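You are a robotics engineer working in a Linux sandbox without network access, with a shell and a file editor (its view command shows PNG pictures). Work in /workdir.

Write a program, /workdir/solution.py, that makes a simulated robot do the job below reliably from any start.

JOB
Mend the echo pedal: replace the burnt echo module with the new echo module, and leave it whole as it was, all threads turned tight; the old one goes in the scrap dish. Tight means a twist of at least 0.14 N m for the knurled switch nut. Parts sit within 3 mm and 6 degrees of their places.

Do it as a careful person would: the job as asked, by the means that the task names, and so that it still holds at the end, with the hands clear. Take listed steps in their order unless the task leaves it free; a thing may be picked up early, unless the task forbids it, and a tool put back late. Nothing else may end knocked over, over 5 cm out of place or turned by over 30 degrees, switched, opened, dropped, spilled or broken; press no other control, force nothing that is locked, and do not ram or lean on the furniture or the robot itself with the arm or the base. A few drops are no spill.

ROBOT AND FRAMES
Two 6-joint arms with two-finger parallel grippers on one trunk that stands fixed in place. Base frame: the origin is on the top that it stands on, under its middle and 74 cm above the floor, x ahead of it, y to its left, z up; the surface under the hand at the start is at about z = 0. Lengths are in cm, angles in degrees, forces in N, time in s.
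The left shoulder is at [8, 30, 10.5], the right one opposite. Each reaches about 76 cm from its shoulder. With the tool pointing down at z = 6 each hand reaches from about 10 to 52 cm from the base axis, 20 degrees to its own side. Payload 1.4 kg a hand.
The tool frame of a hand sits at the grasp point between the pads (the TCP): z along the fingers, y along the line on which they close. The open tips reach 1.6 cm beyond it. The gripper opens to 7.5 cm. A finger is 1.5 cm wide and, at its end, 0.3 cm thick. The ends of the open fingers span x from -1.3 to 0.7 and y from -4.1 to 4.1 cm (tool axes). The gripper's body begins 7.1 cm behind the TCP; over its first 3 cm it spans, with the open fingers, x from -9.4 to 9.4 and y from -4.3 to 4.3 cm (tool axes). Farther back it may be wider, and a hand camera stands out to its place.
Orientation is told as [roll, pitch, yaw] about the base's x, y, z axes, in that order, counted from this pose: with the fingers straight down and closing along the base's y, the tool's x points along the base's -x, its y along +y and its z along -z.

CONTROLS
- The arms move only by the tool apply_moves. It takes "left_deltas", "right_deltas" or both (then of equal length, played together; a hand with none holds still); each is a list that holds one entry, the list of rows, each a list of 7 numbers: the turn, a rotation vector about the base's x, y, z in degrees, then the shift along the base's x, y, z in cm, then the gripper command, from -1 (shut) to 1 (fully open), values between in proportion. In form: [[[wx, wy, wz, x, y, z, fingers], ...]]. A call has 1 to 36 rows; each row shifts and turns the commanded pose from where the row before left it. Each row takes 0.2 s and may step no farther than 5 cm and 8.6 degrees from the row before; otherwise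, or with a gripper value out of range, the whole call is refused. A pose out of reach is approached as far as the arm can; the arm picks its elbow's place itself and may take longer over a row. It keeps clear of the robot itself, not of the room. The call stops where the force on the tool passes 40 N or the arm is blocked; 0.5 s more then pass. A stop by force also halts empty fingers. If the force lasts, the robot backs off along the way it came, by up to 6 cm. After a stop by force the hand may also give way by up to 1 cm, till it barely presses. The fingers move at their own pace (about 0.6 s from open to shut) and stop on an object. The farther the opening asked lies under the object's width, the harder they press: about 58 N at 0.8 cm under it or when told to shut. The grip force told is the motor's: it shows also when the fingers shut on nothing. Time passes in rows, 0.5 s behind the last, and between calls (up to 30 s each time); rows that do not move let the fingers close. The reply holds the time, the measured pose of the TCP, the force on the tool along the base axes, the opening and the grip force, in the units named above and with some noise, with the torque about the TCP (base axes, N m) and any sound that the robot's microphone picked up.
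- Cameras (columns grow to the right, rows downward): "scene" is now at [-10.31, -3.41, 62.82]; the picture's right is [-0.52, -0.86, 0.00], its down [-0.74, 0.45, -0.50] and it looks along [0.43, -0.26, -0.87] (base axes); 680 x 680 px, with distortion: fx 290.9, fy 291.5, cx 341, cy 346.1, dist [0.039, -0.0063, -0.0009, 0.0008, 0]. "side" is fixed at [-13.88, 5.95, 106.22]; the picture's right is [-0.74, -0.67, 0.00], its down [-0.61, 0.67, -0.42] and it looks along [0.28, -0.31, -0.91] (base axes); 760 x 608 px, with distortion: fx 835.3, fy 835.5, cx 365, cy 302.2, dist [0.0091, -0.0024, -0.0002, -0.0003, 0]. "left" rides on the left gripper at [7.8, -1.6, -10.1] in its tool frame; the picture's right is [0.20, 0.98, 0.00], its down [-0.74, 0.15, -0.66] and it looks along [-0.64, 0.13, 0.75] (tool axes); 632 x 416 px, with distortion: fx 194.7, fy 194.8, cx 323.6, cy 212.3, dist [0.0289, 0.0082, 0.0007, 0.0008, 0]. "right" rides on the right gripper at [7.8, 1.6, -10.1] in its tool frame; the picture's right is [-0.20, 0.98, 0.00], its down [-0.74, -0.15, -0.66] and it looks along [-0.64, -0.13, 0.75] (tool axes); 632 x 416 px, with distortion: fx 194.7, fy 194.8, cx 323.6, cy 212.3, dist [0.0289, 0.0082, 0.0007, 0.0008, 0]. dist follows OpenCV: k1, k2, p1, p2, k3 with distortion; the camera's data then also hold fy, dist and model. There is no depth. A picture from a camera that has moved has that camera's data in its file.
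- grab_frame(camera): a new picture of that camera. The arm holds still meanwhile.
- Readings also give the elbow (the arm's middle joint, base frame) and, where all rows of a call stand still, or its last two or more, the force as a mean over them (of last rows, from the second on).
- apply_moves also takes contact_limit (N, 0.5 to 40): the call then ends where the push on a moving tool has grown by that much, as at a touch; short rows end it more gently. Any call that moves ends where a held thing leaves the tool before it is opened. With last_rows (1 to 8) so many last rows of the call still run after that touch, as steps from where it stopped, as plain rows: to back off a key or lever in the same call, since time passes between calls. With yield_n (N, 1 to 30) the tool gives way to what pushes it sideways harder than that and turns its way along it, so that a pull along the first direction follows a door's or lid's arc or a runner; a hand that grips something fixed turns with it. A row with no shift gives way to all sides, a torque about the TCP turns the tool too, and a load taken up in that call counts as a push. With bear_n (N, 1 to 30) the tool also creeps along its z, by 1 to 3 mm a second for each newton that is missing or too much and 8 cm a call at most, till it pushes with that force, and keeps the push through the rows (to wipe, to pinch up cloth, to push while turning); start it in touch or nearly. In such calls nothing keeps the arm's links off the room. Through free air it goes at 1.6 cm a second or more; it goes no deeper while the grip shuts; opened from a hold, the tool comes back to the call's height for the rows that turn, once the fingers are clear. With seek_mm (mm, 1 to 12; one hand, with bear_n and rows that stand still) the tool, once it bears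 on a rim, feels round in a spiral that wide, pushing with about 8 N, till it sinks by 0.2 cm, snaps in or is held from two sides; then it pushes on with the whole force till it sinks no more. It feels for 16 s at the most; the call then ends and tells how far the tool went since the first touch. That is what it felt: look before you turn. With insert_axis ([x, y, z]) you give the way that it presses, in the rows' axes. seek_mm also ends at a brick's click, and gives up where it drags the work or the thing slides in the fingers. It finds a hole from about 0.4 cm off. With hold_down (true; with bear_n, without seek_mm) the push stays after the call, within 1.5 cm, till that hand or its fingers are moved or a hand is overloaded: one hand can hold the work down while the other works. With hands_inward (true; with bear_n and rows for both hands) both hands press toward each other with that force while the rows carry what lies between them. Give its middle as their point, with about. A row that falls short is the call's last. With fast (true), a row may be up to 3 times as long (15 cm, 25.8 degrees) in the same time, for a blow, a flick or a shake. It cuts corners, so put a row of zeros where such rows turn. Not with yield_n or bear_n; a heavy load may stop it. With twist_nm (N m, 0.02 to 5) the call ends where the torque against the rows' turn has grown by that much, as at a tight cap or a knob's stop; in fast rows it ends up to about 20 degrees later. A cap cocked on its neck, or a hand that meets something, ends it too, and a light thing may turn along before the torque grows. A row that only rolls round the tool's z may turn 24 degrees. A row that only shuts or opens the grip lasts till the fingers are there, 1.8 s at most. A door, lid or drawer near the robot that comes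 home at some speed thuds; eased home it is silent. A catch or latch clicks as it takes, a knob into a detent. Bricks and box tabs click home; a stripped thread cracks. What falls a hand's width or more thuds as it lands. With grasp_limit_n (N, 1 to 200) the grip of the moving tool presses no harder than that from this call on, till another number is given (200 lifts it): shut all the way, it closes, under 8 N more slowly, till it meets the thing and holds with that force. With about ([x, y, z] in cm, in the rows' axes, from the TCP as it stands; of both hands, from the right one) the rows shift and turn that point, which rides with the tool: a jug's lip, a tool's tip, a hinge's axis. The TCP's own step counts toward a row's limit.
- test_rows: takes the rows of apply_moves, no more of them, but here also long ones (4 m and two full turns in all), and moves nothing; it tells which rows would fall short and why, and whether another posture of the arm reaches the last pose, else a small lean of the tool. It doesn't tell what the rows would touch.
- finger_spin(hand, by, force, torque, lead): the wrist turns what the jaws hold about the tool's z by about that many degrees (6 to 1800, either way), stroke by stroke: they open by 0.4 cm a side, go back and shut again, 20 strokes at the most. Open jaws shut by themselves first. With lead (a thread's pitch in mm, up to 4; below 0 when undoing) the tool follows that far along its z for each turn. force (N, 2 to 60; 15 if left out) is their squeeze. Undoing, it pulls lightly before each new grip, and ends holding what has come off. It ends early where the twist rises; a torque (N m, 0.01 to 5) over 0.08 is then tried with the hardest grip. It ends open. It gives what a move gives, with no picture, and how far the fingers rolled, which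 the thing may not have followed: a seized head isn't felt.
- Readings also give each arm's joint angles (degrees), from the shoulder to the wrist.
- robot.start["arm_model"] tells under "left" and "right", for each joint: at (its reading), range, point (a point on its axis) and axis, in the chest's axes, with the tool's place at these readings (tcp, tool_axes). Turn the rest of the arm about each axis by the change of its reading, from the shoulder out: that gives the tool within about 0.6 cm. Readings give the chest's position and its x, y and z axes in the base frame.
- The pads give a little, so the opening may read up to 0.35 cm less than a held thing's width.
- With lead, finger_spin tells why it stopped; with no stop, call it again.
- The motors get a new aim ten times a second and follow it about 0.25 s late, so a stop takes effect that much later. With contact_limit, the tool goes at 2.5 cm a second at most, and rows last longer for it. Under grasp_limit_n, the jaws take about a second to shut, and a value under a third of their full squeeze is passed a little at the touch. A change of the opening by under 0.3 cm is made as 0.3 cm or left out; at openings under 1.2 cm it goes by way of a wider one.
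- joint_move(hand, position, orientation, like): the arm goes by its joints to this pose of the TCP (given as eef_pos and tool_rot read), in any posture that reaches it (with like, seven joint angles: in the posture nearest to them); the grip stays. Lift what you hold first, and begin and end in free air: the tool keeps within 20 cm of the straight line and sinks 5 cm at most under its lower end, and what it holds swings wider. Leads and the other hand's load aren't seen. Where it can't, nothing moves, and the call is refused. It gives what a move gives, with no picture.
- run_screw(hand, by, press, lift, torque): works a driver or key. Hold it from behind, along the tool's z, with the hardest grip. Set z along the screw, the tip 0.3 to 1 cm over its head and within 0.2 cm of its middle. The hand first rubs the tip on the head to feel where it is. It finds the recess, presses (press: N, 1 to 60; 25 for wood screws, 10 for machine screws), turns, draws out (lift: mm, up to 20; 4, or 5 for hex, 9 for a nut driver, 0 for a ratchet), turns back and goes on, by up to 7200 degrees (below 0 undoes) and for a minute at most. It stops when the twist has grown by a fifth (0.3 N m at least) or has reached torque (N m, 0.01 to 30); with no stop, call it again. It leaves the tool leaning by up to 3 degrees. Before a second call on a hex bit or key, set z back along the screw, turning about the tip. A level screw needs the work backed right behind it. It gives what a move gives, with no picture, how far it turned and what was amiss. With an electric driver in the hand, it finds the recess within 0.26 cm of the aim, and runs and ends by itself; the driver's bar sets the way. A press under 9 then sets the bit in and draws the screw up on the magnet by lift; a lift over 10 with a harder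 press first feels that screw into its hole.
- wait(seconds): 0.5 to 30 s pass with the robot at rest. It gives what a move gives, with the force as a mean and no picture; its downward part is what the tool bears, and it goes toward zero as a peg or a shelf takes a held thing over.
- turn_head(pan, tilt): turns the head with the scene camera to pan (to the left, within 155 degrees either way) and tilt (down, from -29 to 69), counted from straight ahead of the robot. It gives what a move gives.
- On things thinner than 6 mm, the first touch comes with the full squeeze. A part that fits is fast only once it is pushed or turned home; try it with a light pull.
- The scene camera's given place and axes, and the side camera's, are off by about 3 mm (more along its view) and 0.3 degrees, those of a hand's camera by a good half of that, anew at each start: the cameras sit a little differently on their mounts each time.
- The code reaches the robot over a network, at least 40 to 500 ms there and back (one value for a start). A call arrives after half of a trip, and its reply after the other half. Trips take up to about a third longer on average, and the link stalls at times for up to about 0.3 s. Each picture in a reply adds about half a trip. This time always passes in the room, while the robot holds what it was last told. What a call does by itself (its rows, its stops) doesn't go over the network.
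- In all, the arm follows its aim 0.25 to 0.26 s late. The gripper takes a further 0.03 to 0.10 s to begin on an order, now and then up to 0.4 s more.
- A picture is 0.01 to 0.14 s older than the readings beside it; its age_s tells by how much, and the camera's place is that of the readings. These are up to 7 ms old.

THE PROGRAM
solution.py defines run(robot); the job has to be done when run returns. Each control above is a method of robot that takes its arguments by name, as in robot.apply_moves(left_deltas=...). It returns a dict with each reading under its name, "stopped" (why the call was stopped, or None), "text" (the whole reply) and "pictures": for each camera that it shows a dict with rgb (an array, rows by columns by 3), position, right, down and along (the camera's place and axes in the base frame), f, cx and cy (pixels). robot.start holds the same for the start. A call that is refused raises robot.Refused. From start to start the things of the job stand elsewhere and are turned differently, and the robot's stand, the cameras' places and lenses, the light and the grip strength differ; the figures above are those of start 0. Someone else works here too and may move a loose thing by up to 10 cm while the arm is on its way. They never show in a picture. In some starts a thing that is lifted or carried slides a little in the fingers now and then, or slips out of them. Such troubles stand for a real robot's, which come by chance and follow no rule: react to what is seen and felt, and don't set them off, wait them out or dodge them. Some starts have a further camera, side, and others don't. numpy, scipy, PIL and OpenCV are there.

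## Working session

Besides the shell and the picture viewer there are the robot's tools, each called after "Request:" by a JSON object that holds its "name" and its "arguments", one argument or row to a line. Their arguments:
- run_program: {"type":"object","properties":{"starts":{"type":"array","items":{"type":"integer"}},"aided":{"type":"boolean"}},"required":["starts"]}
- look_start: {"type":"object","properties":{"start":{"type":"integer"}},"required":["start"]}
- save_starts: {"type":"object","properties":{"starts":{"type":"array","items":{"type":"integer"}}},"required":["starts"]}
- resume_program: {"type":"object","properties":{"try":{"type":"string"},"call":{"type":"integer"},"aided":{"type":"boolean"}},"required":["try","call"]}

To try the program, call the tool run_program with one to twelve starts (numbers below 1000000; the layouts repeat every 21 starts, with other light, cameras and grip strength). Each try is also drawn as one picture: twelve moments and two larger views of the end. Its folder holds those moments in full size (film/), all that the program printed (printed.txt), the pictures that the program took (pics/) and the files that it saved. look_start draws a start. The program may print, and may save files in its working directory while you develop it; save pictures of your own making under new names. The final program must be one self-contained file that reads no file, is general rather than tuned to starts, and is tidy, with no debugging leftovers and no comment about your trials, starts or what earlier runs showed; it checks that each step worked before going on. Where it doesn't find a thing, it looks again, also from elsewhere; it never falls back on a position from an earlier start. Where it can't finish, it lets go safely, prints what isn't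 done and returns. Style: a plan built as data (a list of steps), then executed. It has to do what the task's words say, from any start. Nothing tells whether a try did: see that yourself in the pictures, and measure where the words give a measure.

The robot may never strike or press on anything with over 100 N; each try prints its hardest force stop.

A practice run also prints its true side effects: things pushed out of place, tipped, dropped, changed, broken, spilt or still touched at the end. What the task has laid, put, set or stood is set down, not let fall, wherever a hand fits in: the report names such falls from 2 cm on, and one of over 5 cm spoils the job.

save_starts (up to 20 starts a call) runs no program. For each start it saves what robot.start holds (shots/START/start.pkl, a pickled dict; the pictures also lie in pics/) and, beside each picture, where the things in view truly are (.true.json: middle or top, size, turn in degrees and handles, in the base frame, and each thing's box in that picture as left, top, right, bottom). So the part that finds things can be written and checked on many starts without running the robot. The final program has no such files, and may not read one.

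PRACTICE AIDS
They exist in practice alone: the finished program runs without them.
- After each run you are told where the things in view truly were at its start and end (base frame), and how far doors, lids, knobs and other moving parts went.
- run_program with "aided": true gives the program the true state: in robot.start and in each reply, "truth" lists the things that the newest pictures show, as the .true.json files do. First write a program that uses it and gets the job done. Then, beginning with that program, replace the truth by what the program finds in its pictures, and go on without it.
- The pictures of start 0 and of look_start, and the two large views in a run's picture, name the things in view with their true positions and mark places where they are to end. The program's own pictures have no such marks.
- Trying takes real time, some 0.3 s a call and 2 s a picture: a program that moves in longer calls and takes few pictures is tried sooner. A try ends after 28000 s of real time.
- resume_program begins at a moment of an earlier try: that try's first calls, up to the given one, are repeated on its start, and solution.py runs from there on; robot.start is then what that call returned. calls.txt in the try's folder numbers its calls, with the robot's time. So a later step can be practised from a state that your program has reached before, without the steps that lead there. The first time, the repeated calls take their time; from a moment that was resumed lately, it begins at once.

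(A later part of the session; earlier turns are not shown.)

View /workdir/tmp/m147.png

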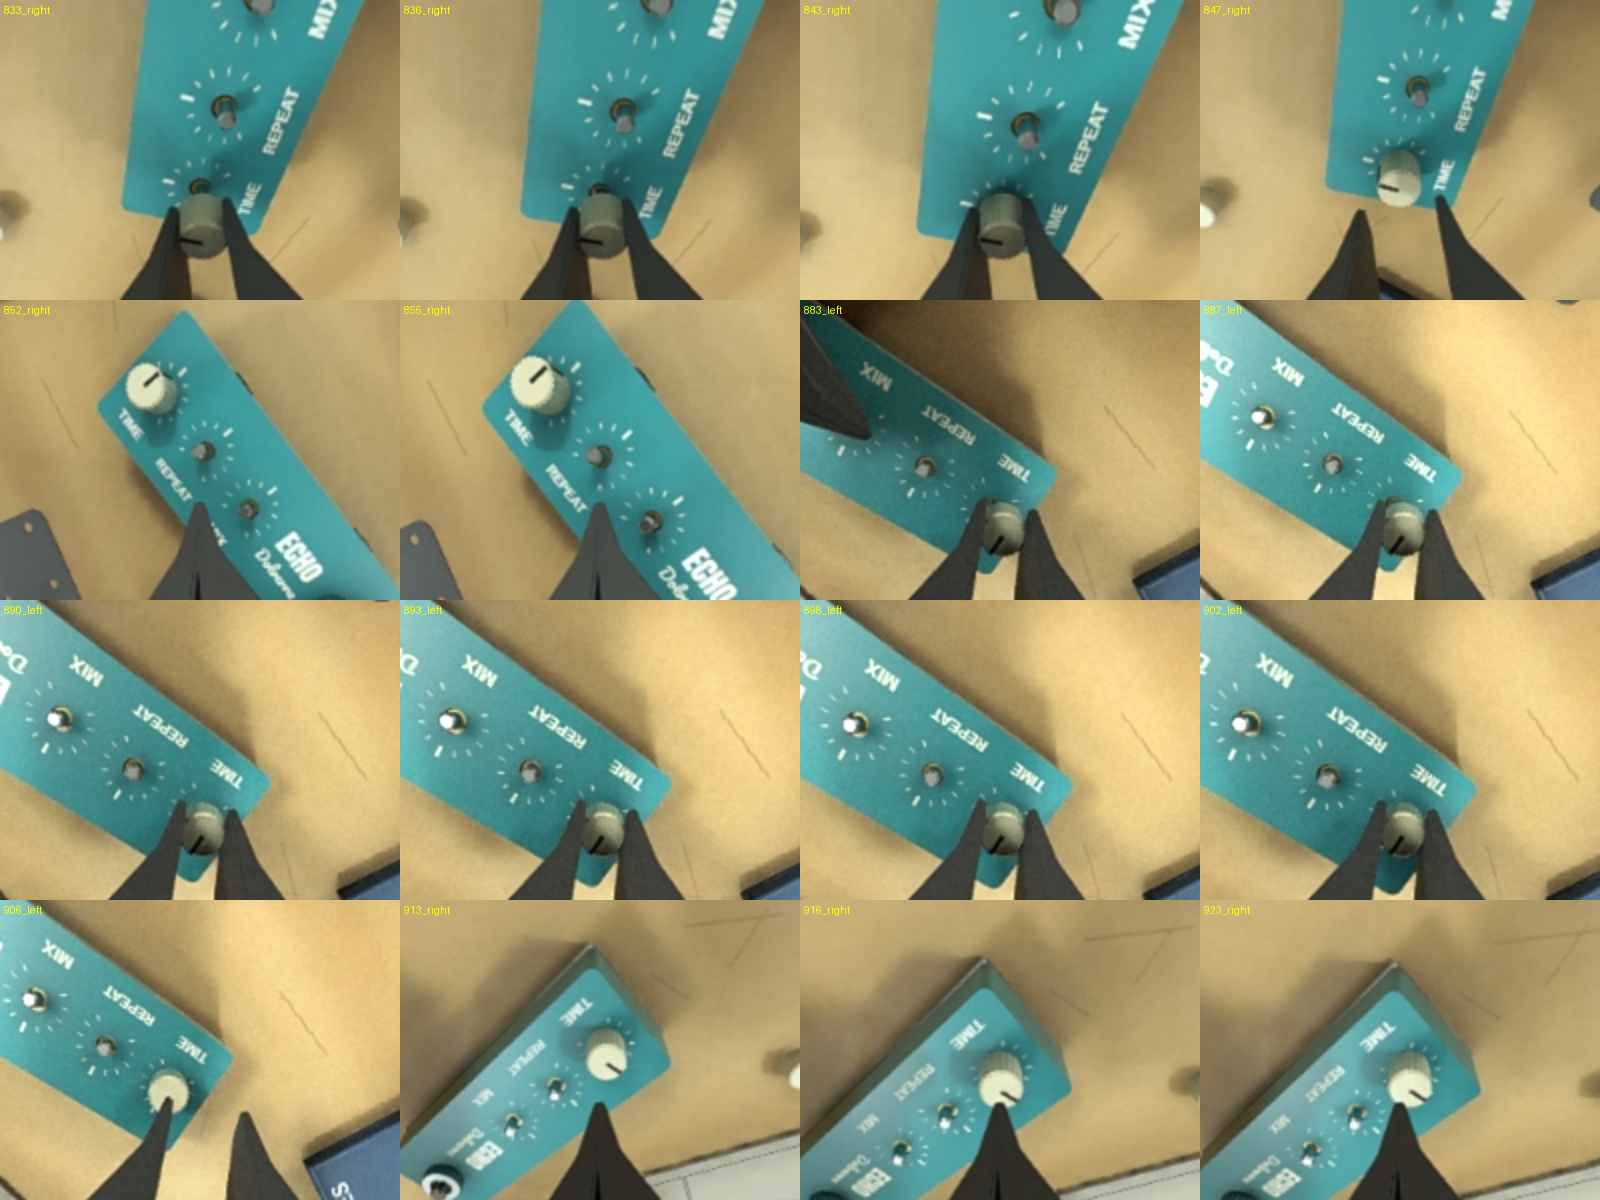

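View /workdir/runs/053_start154/film.png

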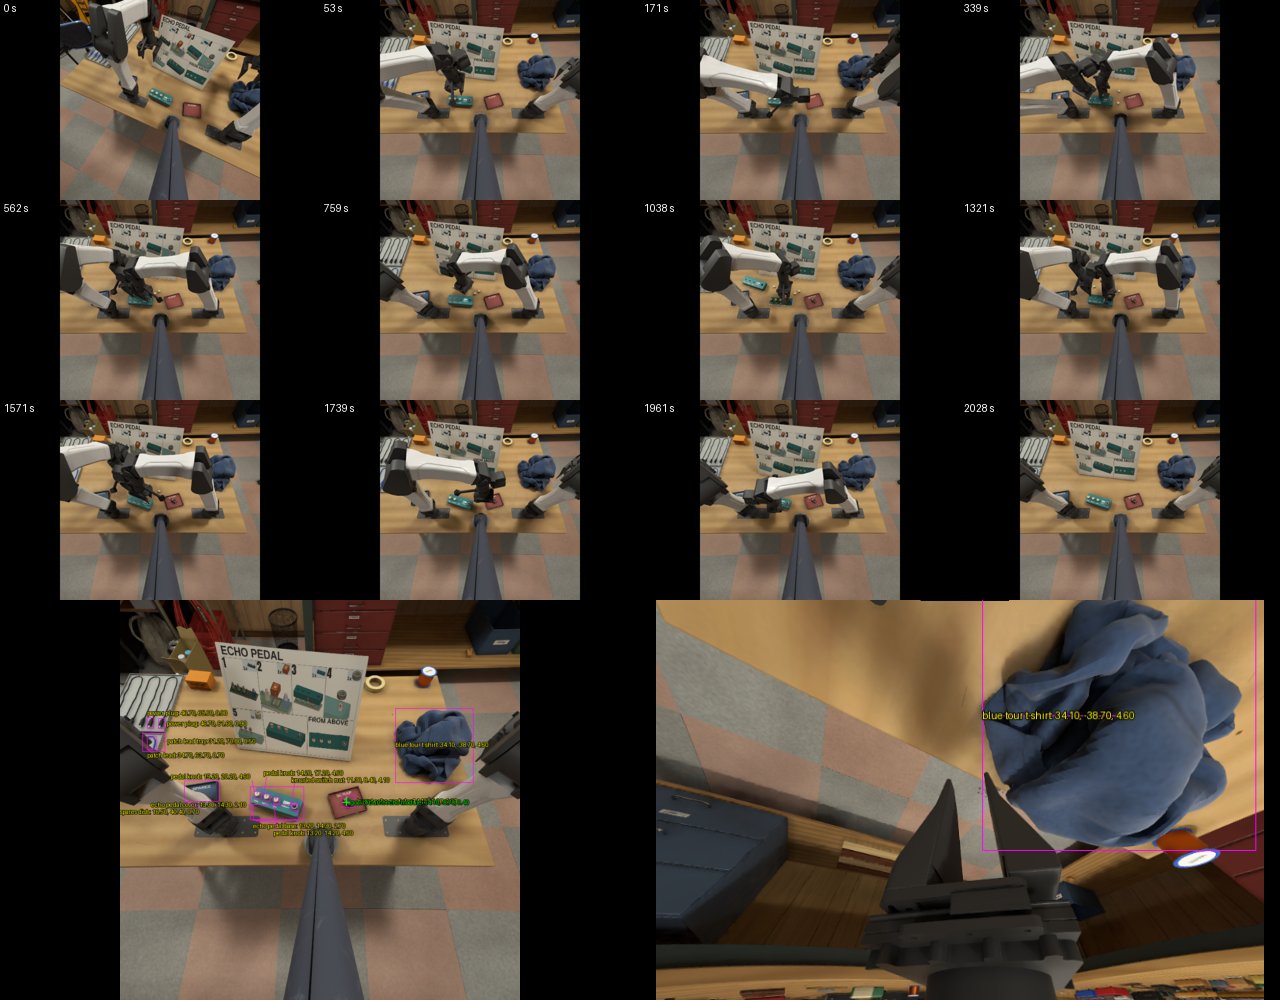

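View /workdir/runs/053_start158/film.png

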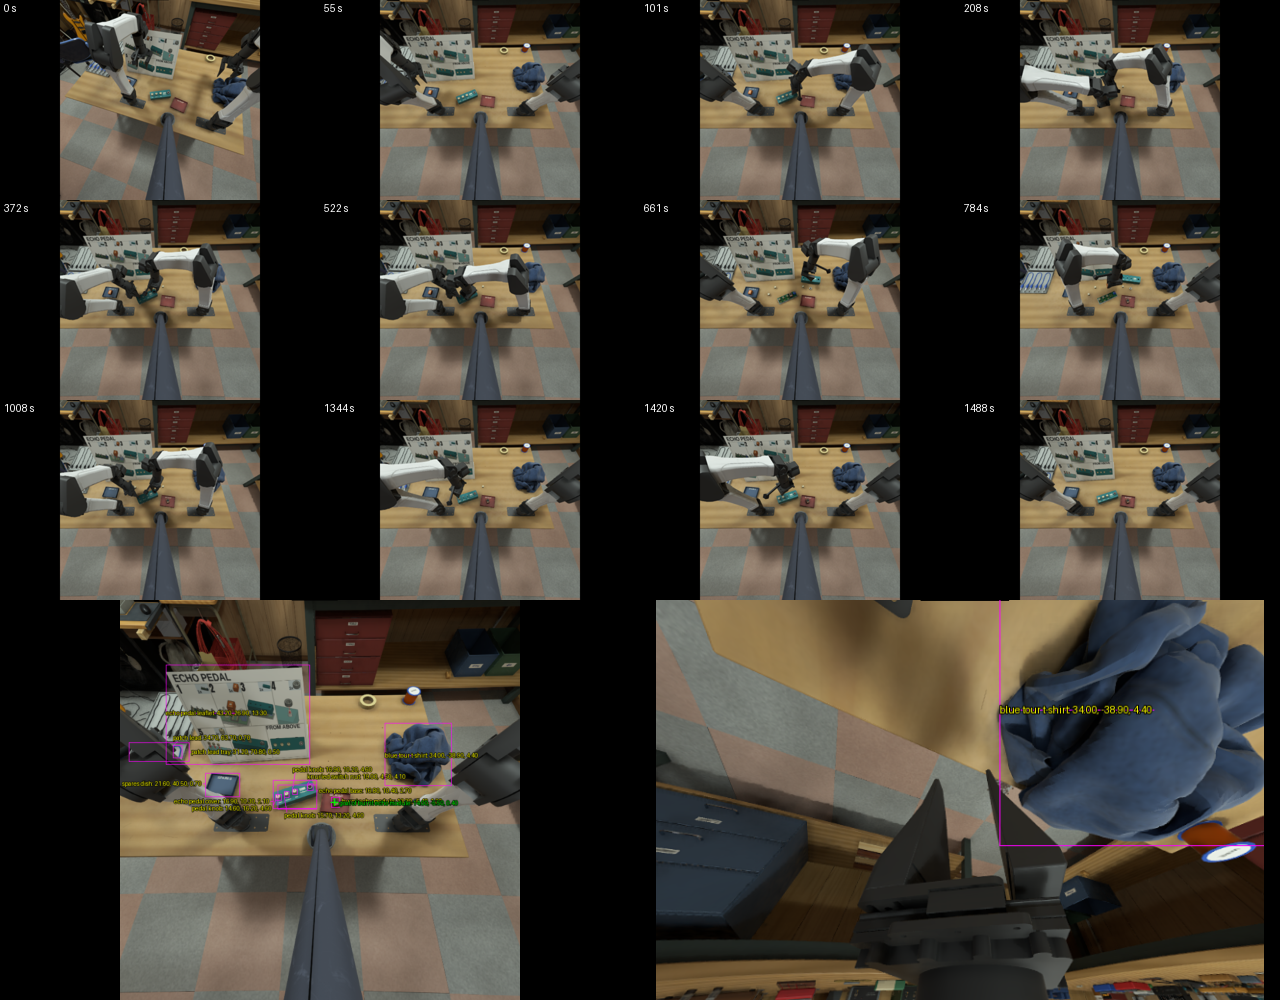

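```bash
cd /workdir; cat src/e_rig.py; cat dev/t_ptr3.py
```

```text
from d_things import *

# ---------------------------------------------------------------- the robot and what is known of its errors

PLAY = 0.3
PEDAL, PART, STATES = slice(26, 29), slice(29, 35), 35
FLOOR_SPREAD = spread_of(0.02, 0.02, 0.02, 0.12, 0.12, 0.12)


class Belief:
    """A Kalman estimate: for each arm six steady joint errors, six from play and the tool's length,
    then the pedal's x, y and yaw, then a step of the part that is being handled, in its own axes."""

    def __init__(self):
        self.mean = np.zeros(STATES)
        self.cov = spread_of(*([1.8] * 6 + [PLAY] * 6 + [0.25]) * 2, *[1.0] * 9)
        self.mean[[12, 25]] = -0.25

    def drift(self, slots, travel):
        """Joints that travel lose their play's state, and their steady errors wander a little."""
        keep = np.ones(STATES)
        keep[slots[6:12]] = np.exp(-travel / 6)
        self.mean *= keep
        self.cov *= np.outer(keep, keep)
        self.cov[slots[:12], slots[:12]] += np.r_[0.0008 * travel, PLAY ** 2 * (1 - keep[slots[6:12]] ** 2)]

    def recast(self, slots, slopes, spread):
        """Lets the errors of some entries follow from all by slopes, with a spread of their own on top."""
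        change = np.eye(STATES)
        change[slots] = slopes
        self.cov = change @ self.cov @ change.T
        self.cov[slots, slots] += spread

    def learn(self, slopes, spread, step, information):
        cross = self.cov @ slopes.T
        self.mean += cross @ np.linalg.solve(spread, step)
        self.cov -= cross @ information @ np.linalg.solve(np.eye(6) + spread @ information, cross.T)
        self.cov = (self.cov + self.cov.T) / 2


class Hand:
    """read: the tool's pose by the motors; sent: where they aim; command: the same without the lead that sag and
    friction take up; tool: where it is thought to be; snags: poses at which the present step has gone wrong."""

    def __init__(self, rig, side, first_slot, start):
        self.rig, self.side, self.slots = rig, side, np.arange(first_slot, first_slot + 13)
        chest = pose(start["chest position"], np.array(start["chest axes"], float).T)
        self.link = Linkage(start["arm_model"][side], chest)
        self.read, self.part, self.duty, self.snags = None, None, None, []
        self.note(start)
        self.command, self.sent, self.opening = self.read, pose(self.read[:3, 3], DOWN), self.width
        self.told_mount = inv(self.read) @ View(start["pictures"][side]).told
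        self.mount, self.mounts = self.told_mount, []

    def note(self, reply):
        angles = Rotation.from_euler("xyz", reply[self.side + "_tool_rot"], degrees=True)
        self.arrive(pose(reply[self.side + "_eef_pos"], angles.as_matrix() @ DOWN))
        self.width = reply[self.side + "_width"]
        self.force = np.array(reply.get(self.side + "_mean force", reply[self.side + "_force"]))
        self.moment = np.array(reply[self.side + "_moment"])

    def arrive(self, read):
        if self.read is not None:
            self.rig.belief.drift(self.slots, np.maximum(np.abs(self.link.angles_to(read, self.read)) - 0.1, 0))
        self.read = read

    def true(self, read):
        errors = self.rig.belief.mean[self.slots]
        return self.link.bend(read, errors[:6] + errors[6:12]) @ pose((0, 0, errors[12]))

    def aim(self, tool):
        errors = self.rig.belief.mean[self.slots]
        return self.link.bend(tool @ pose((0, 0, -errors[12])), -errors[:6] - errors[6:12])

    @property
    def tool(self):
        return self.true(self.read)

    def slopes(self, frame):
        """How a frame that rides on the tool steps, in its own axes, with each entry of the belief."""
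        tool, out = self.tool, np.zeros((6, STATES))
        jacobian = self.link.jacobian(tool)
        steps = np.column_stack([jacobian, jacobian, np.r_[tool[:3, 2], 0, 0, 0]])
        steps[:3] += np.cross(np.radians(steps[3:].T), frame[:3, 3] - tool[:3, 3]).T
        out[:, self.slots] = np.kron(np.eye(2), frame[:3, :3].T) @ steps
        return out

    def beads(self, tools=None, width=None):
        """The arm and what it holds as spheres."""
        tools = self.tool if tools is None else tools
        beads = self.link.beads(tools, self.width if width is None else width)
        return np.concatenate([beads, placed(tools @ self.part.frame, self.part.beads)], -2) if self.part else beads

    def fit_mount(self, view):
        """Finds the camera's place on the hand from the outline of the empty, open fingers."""
        if self.part is None and self.opening > 2.4 and self.width > self.opening - 0.2 and len(self.mounts) < 7:
            fit = fit_edges(view, finger_lines(self.width), inv(self.mount), spread_of(0.3, 0.3, 0.3, 0.1, 0.1, 0.1),
                            reaches=(8, 6, 4, 3, 2, 2), expected=inv(self.told_mount))
            log("mount", self.side, fit.match, gap(inv(fit.frame), self.told_mount))  # dev
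            if fit.match > 0.75:
                self.mounts.append(gap(inv(fit.frame), self.told_mount))
                self.mount = nudge(self.told_mount, np.median(self.mounts, 0))

    def follow(self, aims, **limits):
        """Leads the command through poses, mostly one row each; tells if "twist" or "reach" ended that early."""
        lead, rows, sent = self.link.angles_to(self.sent, self.command), [], [self.sent]
        for aim in self.link.bend(np.array(aims), lead):
            step = gap(aim, sent[-1])
            count = 1 + int(max(norm(step[:3]) / 4.5, norm(step[3:]) / 8.4))
            rows += [[*map(float, step[[3, 4, 5, 0, 1, 2]] / count), float(min(self.opening / 3.75 - 1, 1))]] * count
            sent += list(nudge(sent[-1], np.outer(np.arange(1, count + 1) / count, step)))
        for first in range(0, len(rows), 36):
            reply = self.rig.call("apply_moves", **{self.side + "_deltas": [rows[first:first + 36]]}, **limits)
            if reply["stopped"] and limits and "torque" in reply["stopped"]:
                return "twist"
            if reply["stopped"]:
                raise Trouble(f"the {self.side} hand was {reply['stopped']}")
            short = re.search(r"out of reach.*?row (\d+).*?short by ([\d.]+) cm and ([\d.]+)", reply["text"])
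            last = min(first + (int(short[1]) if short else 36), len(rows))
            back = gap(sent[last - 1], sent[last])
            lack = float(short[2]) + float(short[3]) / 3 if short else 0.0
            self.sent = nudge(sent[last], back * min(lack / (norm(back[:3]) + norm(back[3:]) / 3 + 0.01), 1))
            self.command = self.link.bend(self.sent, -lead)
            if short:
                return "reach"
        return None

    def expect_at(self, goal, tolerance):
        self.command, left = self.read, gap(goal, self.tool)
        if tolerance > 2 and norm(left[:3]) > 1.5: log("leftover", self.side, tolerance, left)  # dev
        if norm(left[:3]) > tolerance or norm(left[3:]) > 5 + 4 * tolerance:
            raise NoWay(f"the {self.side} hand did not get to its goal")

    def glide(self, goals, pace=2.5):
        """Moves through free air along straight lines to true poses, at pace cm a row. On a long way it halts
        once before the end, to allow for the arm's sag there."""
        corners = np.array([self.link.coordinates(tool) for tool in [self.true(self.command), *goals]])
        points = []
        for a, b in zip(corners, corners[1:]):
            count = int(np.ceil(max(norm(b[:3] - a[:3]) / pace, (norm(b[3:5] - a[3:5]) + abs(b[5] - a[5])) / 7.5)))
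            points += list(np.linspace(a, b, count + 1)[1:])
        if norm(corners[-1, :3] - corners[0, :3]) > 20:
            self.follow(self.aim(tool_at(points[:-4])))
            self.expect_at(tool_at(points[-5]), 5.0)
            points = points[-4:]
        if points:
            self.follow(self.aim(tool_at(points)))
        self.expect_at(goals[-1], 3.0)

    def settle(self, goal, tolerance=0.05, rounds=4):
        """Works off what is left between the tool and a goal in free air."""
        for _ in range(rounds):
            step = gap(self.aim(goal), self.read)
            if norm(step[:3]) < tolerance and norm(step[3:]) < 14 * tolerance + 0.2:
                break
            self.shift(0.85 * step, int(max(norm(step[:3]) / 1.0, norm(step[3:]) / 5)) + 1)
            self.command = self.read
        log("settled", self.side, gap(goal, self.tool), "lag", self.link.angles_to(self.sent, self.read))  # dev
        self.expect_at(goal, 1.0)

    def shift(self, step, rows=1):
        """Steps the command on, wherever the tool is; for moves in touch with something."""
        step = np.r_[step, np.zeros(6 - len(step))]
        self.follow(nudge(self.command, np.outer(np.arange(1, rows + 1) / rows, step)))

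    def drag(self, goal):
        """Draws what the fingers hold along the table to a goal, and stops pulling."""
        for _ in range(6):
            step = gap(self.aim(goal), self.read)
            log("drag", step, gap(self.command, self.read), self.force)  # dev
            if norm(step[:2]) < 0.3:
                break
            self.shift(0.75 * step, 8)
        self.ease()

    def ease(self):
        """Brings the command back to the tool, so that it no longer presses."""
        for slack in (0.4, 0.7, 0.7):
            lead = gap(self.read, self.command)
            if norm(lead[:3]) > slack or norm(lead[3:]) > 5:
                log("ease", self.side, lead)  # dev
                angles = self.link.angles_to(self.command, self.read)
                shares = np.linspace(1, 0, int(max(norm(lead[:3]) / 1.0, norm(lead[3:]) / 3)) + 2)[1:]
                self.follow([self.link.bend(self.read, share * angles) for share in shares])
        self.command = self.read

    def press(self, force):
        """Leads the command on so that the tool, which is in touch, pushes down with a force."""
        self.follow([self.link.lead_for(self.read, f) for f in [*np.arange(3, force, 2.5), force, force, force]])
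        if self.force[2] < force / 2:
            raise Trouble(f"the {self.side} hand does not press as it should")

    def touch_down(self, depth):
        """Goes down by about depth until something bears the tool; tells whether anything did."""
        self.shift((0, 0, -depth - 0.3), 2 + int(depth / 0.2))
        for _ in range(8):
            log("touch", self.side, gap(self.read, self.command), self.force)  # dev
            if self.read[2, 3] - self.command[2, 3] > 0.4:
                return True
            self.shift((0, 0, -0.3), 2)
        return False

    def rise(self, height):
        self.ease()
        self.shift((0, 0, height), 1 + int(height / 0.6))
        self.command = self.read

    def grip(self, opening):
        self.opening = opening
        self.follow([self.command])


class Rig:
    def __init__(self, robot):
        self.robot, self.belief = robot, Belief()
        self.hands = [Hand(self, side, 13 * k, robot.start) for k, side in enumerate(("left", "right"))]
        self.heard = ""

    def other(self, hand):
        return self.hands[hand is self.hands[0]]

    def call(self, control, **arguments):
        try:
            reply = getattr(self.robot, control)(**arguments)
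        except self.robot.Refused as refusal:
            raise Trouble(f"{control} was refused: {refusal}") from refusal
        if "left_eef_pos" in reply:
            for hand in self.hands:
                hand.note(reply)
                if reply["stopped"]:
                    hand.command = hand.sent = hand.read
        self.heard += "".join(line for line in reply["text"].splitlines() if line.startswith("heard"))
        return reply
import sys,glob,pickle,re,os; sys.path.insert(0,'/workdir/dev')
from kn import *
def data():
    out=[]
    for run in sorted(glob.glob('/workdir/runs/03[89]_*')+glob.glob('/workdir/runs/04[1-9]_*')):
        if not os.path.exists(run+'/out.txt'): continue
        last={}
        for l in open(run+'/out.txt'):
            w=l.split()
            if len(w)>4 and w[1]=='pointer': last[int(w[0])]=(float(w[3])+float(w[4]))*(float(w[2])>0.25)
            m=re.match(r'(\d+)\s+TRUTH (observe|seat) knob (\d) believed \[(.*?)\] true \[(.*?)\] tilt (\d+)',l)
            if m and (int(m[1]) in last or m[2]=='seat') and int(m[6])<4:
                n=int(m[1]); b=float(m[4].split()[-1]); t=float(m[5].split()[-1]); f=glob.glob(f'{run}/tr/{n:04d}_knob*')
                if not f or abs(t)>30: continue
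                d=pickle.load(open(f[0],'rb')); v,_=load(f[0])
                c=v.project(carry(d['frame'],(0,0,1.2))).round().astype(int)
                if c.min()<30: continue
                d={k:d[k] for k in ('rgb','frame','focal','centre','dist')}
                d['rgb']=d['rgb'][c[1]-30:c[1]+30,c[0]-30:c[0]+30].copy(); d['centre']=d['centre']-c+30
                out.append((f[0],m[2],n in last,d,t-(b-last[n]) if m[2]=='observe' else t))
    return out
def view_of(t): return View(dict(rgb=t['rgb'],position=[0,0,0],right=[1,0,0],down=[0,1,0],along=[0,0,1],f=t['focal'][0],fy=t['focal'][1],cx=t['centre'][0],cy=t['centre'][1],dist=t['dist']))
def report(name,E):
    E=np.array(E); print(name,len(E),'rms %.2f med %.2f mean %.2f p90 %.1f p98 %.1f max %.1f'%(np.sqrt(np.mean(np.clip(E,-10,10)**2)),np.median(np.abs(E)),np.clip(E,-10,10).mean(),*np.percentile(np.abs(E),[90,98,100])))
if __name__=='__main__':
    D=data(); pickle.dump(D,open('/workdir/tmp/ptr.pkl','wb'))
    for kind in (('seat',False),('observe',True)):
        report(kind,[wrap(pointer_yaw(view_of(d),d['frame'])-want) for f,k,first,d,want in D if (k,first)==kind])
```

```bash
cd /workdir; sed -n 1,301p src/c_vis.py; cat dev/kn.py
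```

```text
from b_arm import *

# ---------------------------------------------------------------- shapes and their edges in a picture


class View:
    """One picture with its camera; told is the camera's pose as the robot gives it."""

    def __init__(self, picture):
        self.rgb = np.asarray(picture["rgb"])
        axes = np.column_stack([picture[k] for k in ("right", "down", "along")])
        self.told = pose(picture["position"], Rotation.from_matrix(axes).as_matrix())
        self.focal = np.array([picture["f"], picture.get("fy", picture["f"])], float)
        self.centre = np.array([picture["cx"], picture["cy"]], float)
        self.dist = np.asarray(picture.get("dist", np.zeros(5)), float)
        self.size = np.array(self.rgb.shape[1::-1])
        self.image = np.sqrt(self.rgb.astype(np.float32) / 255 + 0.04)
        self.kept = {}

    def project(self, points):
        """Pixels of points given in the camera's axes."""
        z = np.maximum(points[..., 2], 0.05)
        x, y = points[..., 0] / z, points[..., 1] / z
        k1, k2, p1, p2, k3 = self.dist
        r2 = np.minimum(x * x + y * y, 5.0)
        scale = 1 + r2 * (k1 + r2 * (k2 + r2 * k3))
        u = x * scale + 2 * p1 * x * y + p2 * (r2 + 2 * x * x)
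        v = y * scale + p1 * (r2 + 2 * y * y) + 2 * p2 * x * y
        return np.stack([u, v], -1) * self.focal + self.centre

    def inside(self, pixels, margin=2):
        return np.all((pixels >= margin) & (pixels <= self.size - 1 - margin), axis=-1)

    def smooth(self, blur):
        if blur not in self.kept:
            self.kept[blur] = cv2.GaussianBlur(self.image, (0, 0), blur)
        return self.kept[blur]

    def slopes(self, blur):
        """The colour gradient's structure tensor (xx, xy, yy) at each pixel."""
        if -blur not in self.kept:
            dy, dx = np.gradient(self.smooth(blur), axis=(0, 1))
            self.kept[-blur] = np.stack([(dx * dx).sum(2), (dx * dy).sum(2), (dy * dy).sum(2)], -1)
        return self.kept[-blur]

    def tints(self, pixels):
        """Red and blue against green, and brightness, all as logarithms."""
        red, green, blue = np.moveaxis(np.log(sample(pixels, self.smooth(0.6)) ** 2 - 0.016), -1, 0)
        return stack(red - green, blue - green, green)


def sample(pixels, image):
    grid = np.ascontiguousarray(pixels, np.float32)
    return cv2.remap(image, grid, None, cv2.INTER_LINEAR, borderMode=cv2.BORDER_REPLICATE)


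def rounded(length, width, radius=0.0, at=(0.0, 0.0)):
    """Outline of a rectangle with round corners, counter-clockwise."""
    points = []
    for k, corner in enumerate([(1, 1), (-1, 1), (-1, -1), (1, -1)]):
        angles = np.radians(90 * k + np.linspace(0, 90, 4 if radius else 1))
        middle = np.array(corner) * [length / 2 - radius, width / 2 - radius]
        points += list(middle + radius * np.c_[np.cos(angles), np.sin(angles)])
    return np.array(points) + at


def circle(radius, at=(0.0, 0.0)):
    angles = np.linspace(0, 2 * np.pi, 32 if radius > 0.5 else 16, endpoint=False)
    return radius * np.c_[np.cos(angles), np.sin(angles)] + at


def stitches(starts, ends, pitch):
    """Evenly spread points on line segments, with their directions and the segment of each."""
    lengths = norm(ends - starts, 1)
    counts = np.maximum(np.round(lengths / pitch), 1).astype(int)
    owner = np.repeat(np.arange(len(starts)), counts)
    share = (np.concatenate([np.arange(c) for c in counts]) + 0.5) / counts[owner]
    return starts[owner] + share[:, None] * (ends - starts)[owner], unit(ends - starts)[owner], owner


class Solid:
    """A convex body that hides what lies behind it."""

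    def __init__(self, corners):
        self.corners = np.asarray(corners, float)
        self.planes = np.unique(ConvexHull(self.corners).equations.round(6), axis=0)

    def hides(self, eye, points, grow=0.0):
        normals, offsets = self.planes[:, :3], self.planes[:, 3] - grow
        start = normals @ eye + offsets
        slope = (points - eye) @ normals.T
        cut = -start / np.where(np.abs(slope) < 1e-9, 1e-9, slope)
        enter = np.where(slope < 0, cut, 0.0).max(1)
        return enter < np.minimum(np.where(slope >= 0, cut, 1.0).min(1), 1.0)


class Balls:
    """Spheres that hide what lies behind them."""

    def __init__(self, beads):
        self.beads = beads

    def hides(self, eye, points, grow=0.0):
        centres, length = self.beads[:, :3] - eye, norm(points - eye, 1)[:, None]
        along = unit(points - eye) @ centres.T
        aside = dot(centres, centres) - along ** 2 + (along - np.clip(along, 0, length)) ** 2
        return (aside < (self.beads[:, 3] + grow) ** 2).any(1)


class Prism(Solid):
    """An upright convex prism; weights tell the trust in its top, foot and side edges."""

    def __init__(self, outline, foot, top, weights=(1.0, 0.5, 1.0), pitch=0.18):
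        self.rings = [stack(*outline.T, top), stack(*outline.T, foot)]
        super().__init__(np.vstack(self.rings))
        self.weights = weights
        self.rims = [stitches(ring, np.roll(ring, -1, 0), pitch) for ring in self.rings]
        self.ribs = stitches(self.rings[1], self.rings[0], pitch)
        self.outward = np.cross(np.roll(self.rings[1], -1, 0) - self.rings[1], UP)

    def edges(self, eye):
        front = dot(eye - self.rings[1], self.outward) > 0
        above, below = eye[2] > self.rings[0][0, 2], eye[2] < self.rings[1][0, 2]
        shown = (front | above, front | below, front != np.roll(front, 1))
        for (points, ways, owner), seen, weight in zip([*self.rims, self.ribs], shown, self.weights):
            yield points[seen[owner]], ways[seen[owner]], weight

    def block(self):
        middle, half = self.corners.mean(0), np.ptp(self.corners, axis=0) / 2
        slack = half[0] + half[1] - (self.corners - middle)[:, :2].sum(1).max()
        return Block(pose(middle), half, slack / (2 - np.sqrt(2)))


class Block(Solid):
    """A box with round upright edges, as an obstacle."""

    def __init__(self, frame, half, radius=0.0):
        super().__init__(carry(frame, stack(*np.meshgrid(*[[-1, 1]] * 3)).reshape(-1, 3) * half))
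        self.back, self.core, self.radius = inv(frame), np.array(half) - [radius, radius, 0], radius

    def distance(self, points):
        x, y, z = (np.abs(carry(self.back, points)) - self.core).T
        aside = np.hypot(np.maximum(x, 0), np.maximum(y, 0)) + np.minimum(np.maximum(x, y), 0) - self.radius
        return np.hypot(np.maximum(aside, 0), np.maximum(z, 0)) + np.minimum(np.maximum(aside, z), 0)


class Mark:
    """A line through points: a printed outline, the rim of a hole or a silhouette."""

    def __init__(self, points, weight=1.0, pitch=0.18):
        points = np.asarray(points, float)
        self.points, self.ways, _ = stitches(points[:-1], points[1:], pitch)
        self.weight = weight

    def edges(self, eye):
        yield self.points, self.ways, self.weight


def loop(outline, z, weight=1.0):
    return Mark(stack(*np.vstack([outline, outline[:1]]).T, z), weight)


def unhidden(points, blockers):
    """Which points (camera axes) no blocker (solid, its frame in the camera's axes, margin) hides."""
    seen = points[:, 2] > 1.0
    for solid, place, grow in blockers:
        back = inv(place)
        seen[seen] = ~solid.hides(back[:3, 3], carry(back, points[seen]), grow)
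    return seen


def visible_edges(shape, frame, blockers=()):
    """Points, directions and weights of the edges that a camera sees of a shape at frame (camera axes)."""
    eye = inv(frame)[:3, 3]
    found = [(p, d, np.full(len(p), w)) for piece in shape for p, d, w in piece.edges(eye) if w]
    points, ways, weights = (np.concatenate(column) for column in zip(*found))
    own = [(piece, frame, -0.01) for piece in shape if isinstance(piece, Solid)]
    seen = unhidden(carry(frame, points + 0.05 * unit(eye - points)), own + list(blockers))
    return points[seen], ways[seen], weights[seen]


def normals_in(view, points, ways):
    pixels = view.project(points)
    return pixels, unit(view.project(points + 0.01 * ways) - pixels)[..., ::-1] * [1, -1]


def edge_strengths(view, pixels, across, blur):
    """The squared colour gradient across lines and along them."""
    xx, xy, yy = np.moveaxis(sample(pixels, view.slopes(blur)), -1, 0)
    mine = xx * across[..., 0] ** 2 + 2 * xy * across[..., 0] * across[..., 1] + yy * across[..., 1] ** 2
    return np.maximum(mine, 0), np.maximum(xx + yy - mine, 1e-12)


def edge_scores(view, edges, frames, blur=1.0):
    """How well the edges lie on the picture's own, from 0 to 1, at each of the frames."""
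    points, ways, weights = edges
    scores = []
    for batch in np.array_split(frames, 1 + len(frames) * max(len(points), 20) // 300000):
        pixels, across = normals_in(view, carry(batch, points), ways @ batch[:, :3, :3].transpose(0, 2, 1))
        mine, others = np.sqrt(edge_strengths(view, pixels, across, blur))
        strength = np.maximum(mine - others, 0) * np.hypot(blur, 1)
        scores.append((strength / (strength + 0.03) * view.inside(pixels)) @ weights / weights.sum())
    return np.concatenate(scores)


def edge_offsets(view, pixels, across, reach):
    """Distance (px) to the nearest clear edge along each normal, and how clear it is."""
    steps = np.arange(-reach - 1, reach + 1.01, 0.5)
    profile = sample(pixels[:, None] + across[:, None] * steps[:, None], view.smooth(0.6))
    slope, steps = norm(profile[:, 2:] - profile[:, :-2], 2), steps[1:-1]
    peak = (slope[:, 1:-1] >= slope[:, :-2]) & (slope[:, 1:-1] >= slope[:, 2:])
    liking = np.sqrt(slope) * np.exp(-0.5 * (steps / (0.55 * reach)) ** 2)
    best, rows = np.argmax(liking[:, 1:-1] * peak, 1) + 1, np.arange(len(pixels))
    a, b, c = (slope[rows, best + k] for k in (-1, 0, 1))
    offsets = steps[best] + 0.5 * np.clip(0.5 * (a - c) / np.minimum(a - 2 * b + c, -1e-6), -1, 1)
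    return offsets, np.clip((b - 0.015) / 0.04, 0, 1) * peak.any(1)


class Fit:
    """A shape's frame in a camera's axes; match is the share of its edges found, seen their number."""

    def __init__(self, frame, match=0.0, seen=0.0, information=np.zeros((6, 6))):
        self.frame, self.match, self.seen, self.information = frame, match, seen, information


def fit_edges(view, shape, frame, spread, blockers=(), reaches=(4, 3, 2, 2, 2), expected=None):
    """Draws a shape onto a picture's edges. spread: covariance of a step from expected, in its own axes."""
    expected = frame if expected is None else expected
    firmness = np.linalg.inv(spread)
    probes = nudge(np.eye(4), 1e-3 * np.eye(6))
    for reach in reaches:
        points, ways, weights = visible_edges(shape, frame, blockers)
        pixels, across = normals_in(view, carry(frame, points), ways @ frame[:3, :3].T)
        keep = view.inside(pixels, 4)
        if keep.sum() < 8:
            return Fit(frame)
        points, weights, pixels, across = points[keep], weights[keep], pixels[keep], across[keep]
        offsets, clear = edge_offsets(view, pixels, across, reach)
        moves = dot(view.project(carry(frame @ probes, points)) - pixels, across).T / 1e-3
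        drift, step = own_gap(frame, expected), np.zeros(6)
        for scale in reach * np.array([1.0, 0.6, 0.4, 0.3, 0.3, 0.3]):
            trust = weights * clear / (1 + ((offsets - moves @ step) / scale) ** 2) ** 2 * (2.0 / reach) ** 2
            information = moves.T @ (moves * trust[:, None])
            step = np.linalg.solve(information + firmness, moves.T @ (trust * offsets) - firmness @ drift)
        frame = frame @ nudge(np.eye(4), step)
    mine, others = edge_strengths(view, (pixels + offsets[:, None] * across)[None], across[None], 1.0)
    found = (np.abs(offsets - moves @ step) < 1.2) * (clear > 0.2) * np.clip(3 * mine / (mine + others) - 1.2, 0, 1)[0]
    return Fit(frame, float(found @ weights / weights.sum()), float(weights.sum()), information)


def search(view, shape, frame, shift, swing, spread, blockers=(), tries=3):
    """Looks for a shape within shift (cm, in x and y) and swing (degrees) of frame; gives the best fit."""
    edges = visible_edges(shape, frame, blockers)
    if len(edges[0]) < 8:
        return Fit(frame)
    edges = [column[::1 + len(column) // 160] for column in edges]
    size, pixel = norm(edges[0][:, :2], 1).max(), norm(frame[:3, 3]) / view.focal[0]
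    shift = np.broadcast_to(shift, 2)
    pitch = max(1.5 * pixel, np.sqrt(shift.prod()) / 16)
    xs, ys = (np.arange(-np.ceil(s / pitch), np.ceil(s / pitch) + 0.5) * pitch for s in shift)
    count = int(np.radians(swing) * size / pitch / 1.5 + 0.5)
    yaws = np.arange(-count, count + 1) * swing / max(count, 1)
    x, y, yaw = (column.ravel() for column in np.meshgrid(xs, ys, yaws))
    frames = frame @ flat(x, y, 0, yaw)
    blur = float(np.clip(np.round(0.7 * pitch / pixel), 1, 4))
    scores, fits = edge_scores(view, edges, frames, blur), []
    for _ in range(tries):
        best = int(np.argmax(scores))
        fits.append(fit_edges(view, shape, frames[best], spread, blockers, (2 + 2 * blur, 2 + blur, 3, 2, 2, 2)))
        apart = norm(stack(x - x[best], y - y[best], np.radians(yaw - yaw[best]) * size), 1)
        scores = np.where(apart < 3 * pitch, -1, scores)
    return max(fits, key=lambda fit: fit.match * np.sqrt(fit.seen))


def locate(view, shape, expected, spread, blockers, turns):
    """Fits a shape anywhere within a spread round where it is expected; turns: whether its yaw shows."""
    sigma, starts = np.sqrt(np.diag(spread)), [expected]
    if sigma[:2].max() > 0.2:
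        starts = [expected @ nudge(np.eye(4), k * spread[2] / sigma[2]) for k in (0, 1.3, -1.3)]
        starts = [search(view, shape, start, 2.5 * sigma[:2].max(), 2.5 * sigma[5] * turns, spread, blockers).frame
                  for start in starts[:3 if sigma[2] > 0.7 else 1]]
    fits = [fit_edges(view, shape, start, spread, blockers, (5, 4, 3, 2, 2, 2), expected) for start in starts]
    return max(fits, key=lambda fit: fit.match)


def finger_lines(width):
    """The fingers' outline as their own camera sees it, in the tool's axes."""
    outer = [(0.7, 0.27, 1.5), (0.7, 0.735, -1.1), (0.71, 2.18, -4.6)]
    inner = [(0.55, 0, 1.6), (-0.46, 0, 1.6), (-2.33, 0.04, -0.6), (-4.52, 0.2, -3.0)]
    return [Mark((np.array(line) + [0, width / 2, 0]) * [1, sign, 1], pitch=0.12)
            for sign in (1, -1) for line in (outer, inner)]


def gripper(width):
    """The fingers and the gripper's body as solids, in the tool's axes."""
    tip = [(0.7, 0, 1.6), (-0.46, 0, 1.6), (0.7, 0.27, 1.6), (-0.46, 0.27, 1.6)]
    waist = [(0.7, 0, -1.1), (0.7, 0.74, -1.1), (-2.8, 0, -1.1), (-2.8, 0.5, -1.1)]
    root = [(0.7, 0, -5.6), (0.7, 2.6, -5.6), (-6.9, 0, -5.6), (-6.9, 1.0, -5.6)]
    fingers = [Solid((np.array(part) + [0, width / 2, 0]) * [1, sign, 1])
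               for sign in (1, -1) for part in (tip + waist, waist + root)]
    return fingers + [Prism(rounded(10.2, max(width + 5.2, 8.6), at=(-4.4, 0)), -20, -5.6, pitch=9)]
import sys,pickle,glob; sys.path[:0]=['/workdir/dev','/workdir/src']
import devlog
from d_things import *
def load(f):
    t=pickle.load(open(f,'rb'))
    v=View(dict(rgb=t['rgb'],position=[0,0,0],right=[1,0,0],down=[0,1,0],along=[0,0,1],f=t['focal'][0],fy=t['focal'][1],cx=t['centre'][0],cy=t['centre'][1],dist=t['dist']))
    return v,t
def tiles(fs):
    out=[]
    for f in fs:
        v,t=load(f); c=v.project(carry(t['frame'],(0,0,1.2))).round().astype(int)
        im=np.pad(t['rgb'],((40,40),(40,40),(0,0)))[c[1]+12:c[1]+68,c[0]+12:c[0]+68]
        a=cv2.resize(im,(224,224),interpolation=cv2.INTER_CUBIC)
        g=np.linspace(-1.2,1.2,224); P=stack(*np.meshgrid(g,-g),1.59)
        b=sample(v.project(carry(t['frame'],P.reshape(-1,3))).reshape(224,224,2),t['rgb']).copy()
        cv2.line(b,(112,0),(112,20),(255,0,0),1); cv2.circle(b,(112,112),int(0.84/1.2*112),(0,255,0),1)
        cv2.putText(a,f[-22:-4].replace('/tr/',' '),(2,12),0,0.4,(255,255,0))
        out.append(np.vstack([a,b]))
    while len(out)%6: out.append(out[0]*0)
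    cv2.imwrite('/workdir/tmp/v.png',np.vstack([np.hstack(out[k:k+6]) for k in range(0,len(out),6)])[...,::-1])
if __name__=='__main__':
    fs=[]
    for a in sys.argv[1:]:
        r,ns=a.split(':'); fs+=[glob.glob(f'/workdir/runs/{r.replace("_","_start")}/tr/{int(n):04d}_knob*.pkl')[0] for n in ns.split(',')]
    tiles(fs)
```

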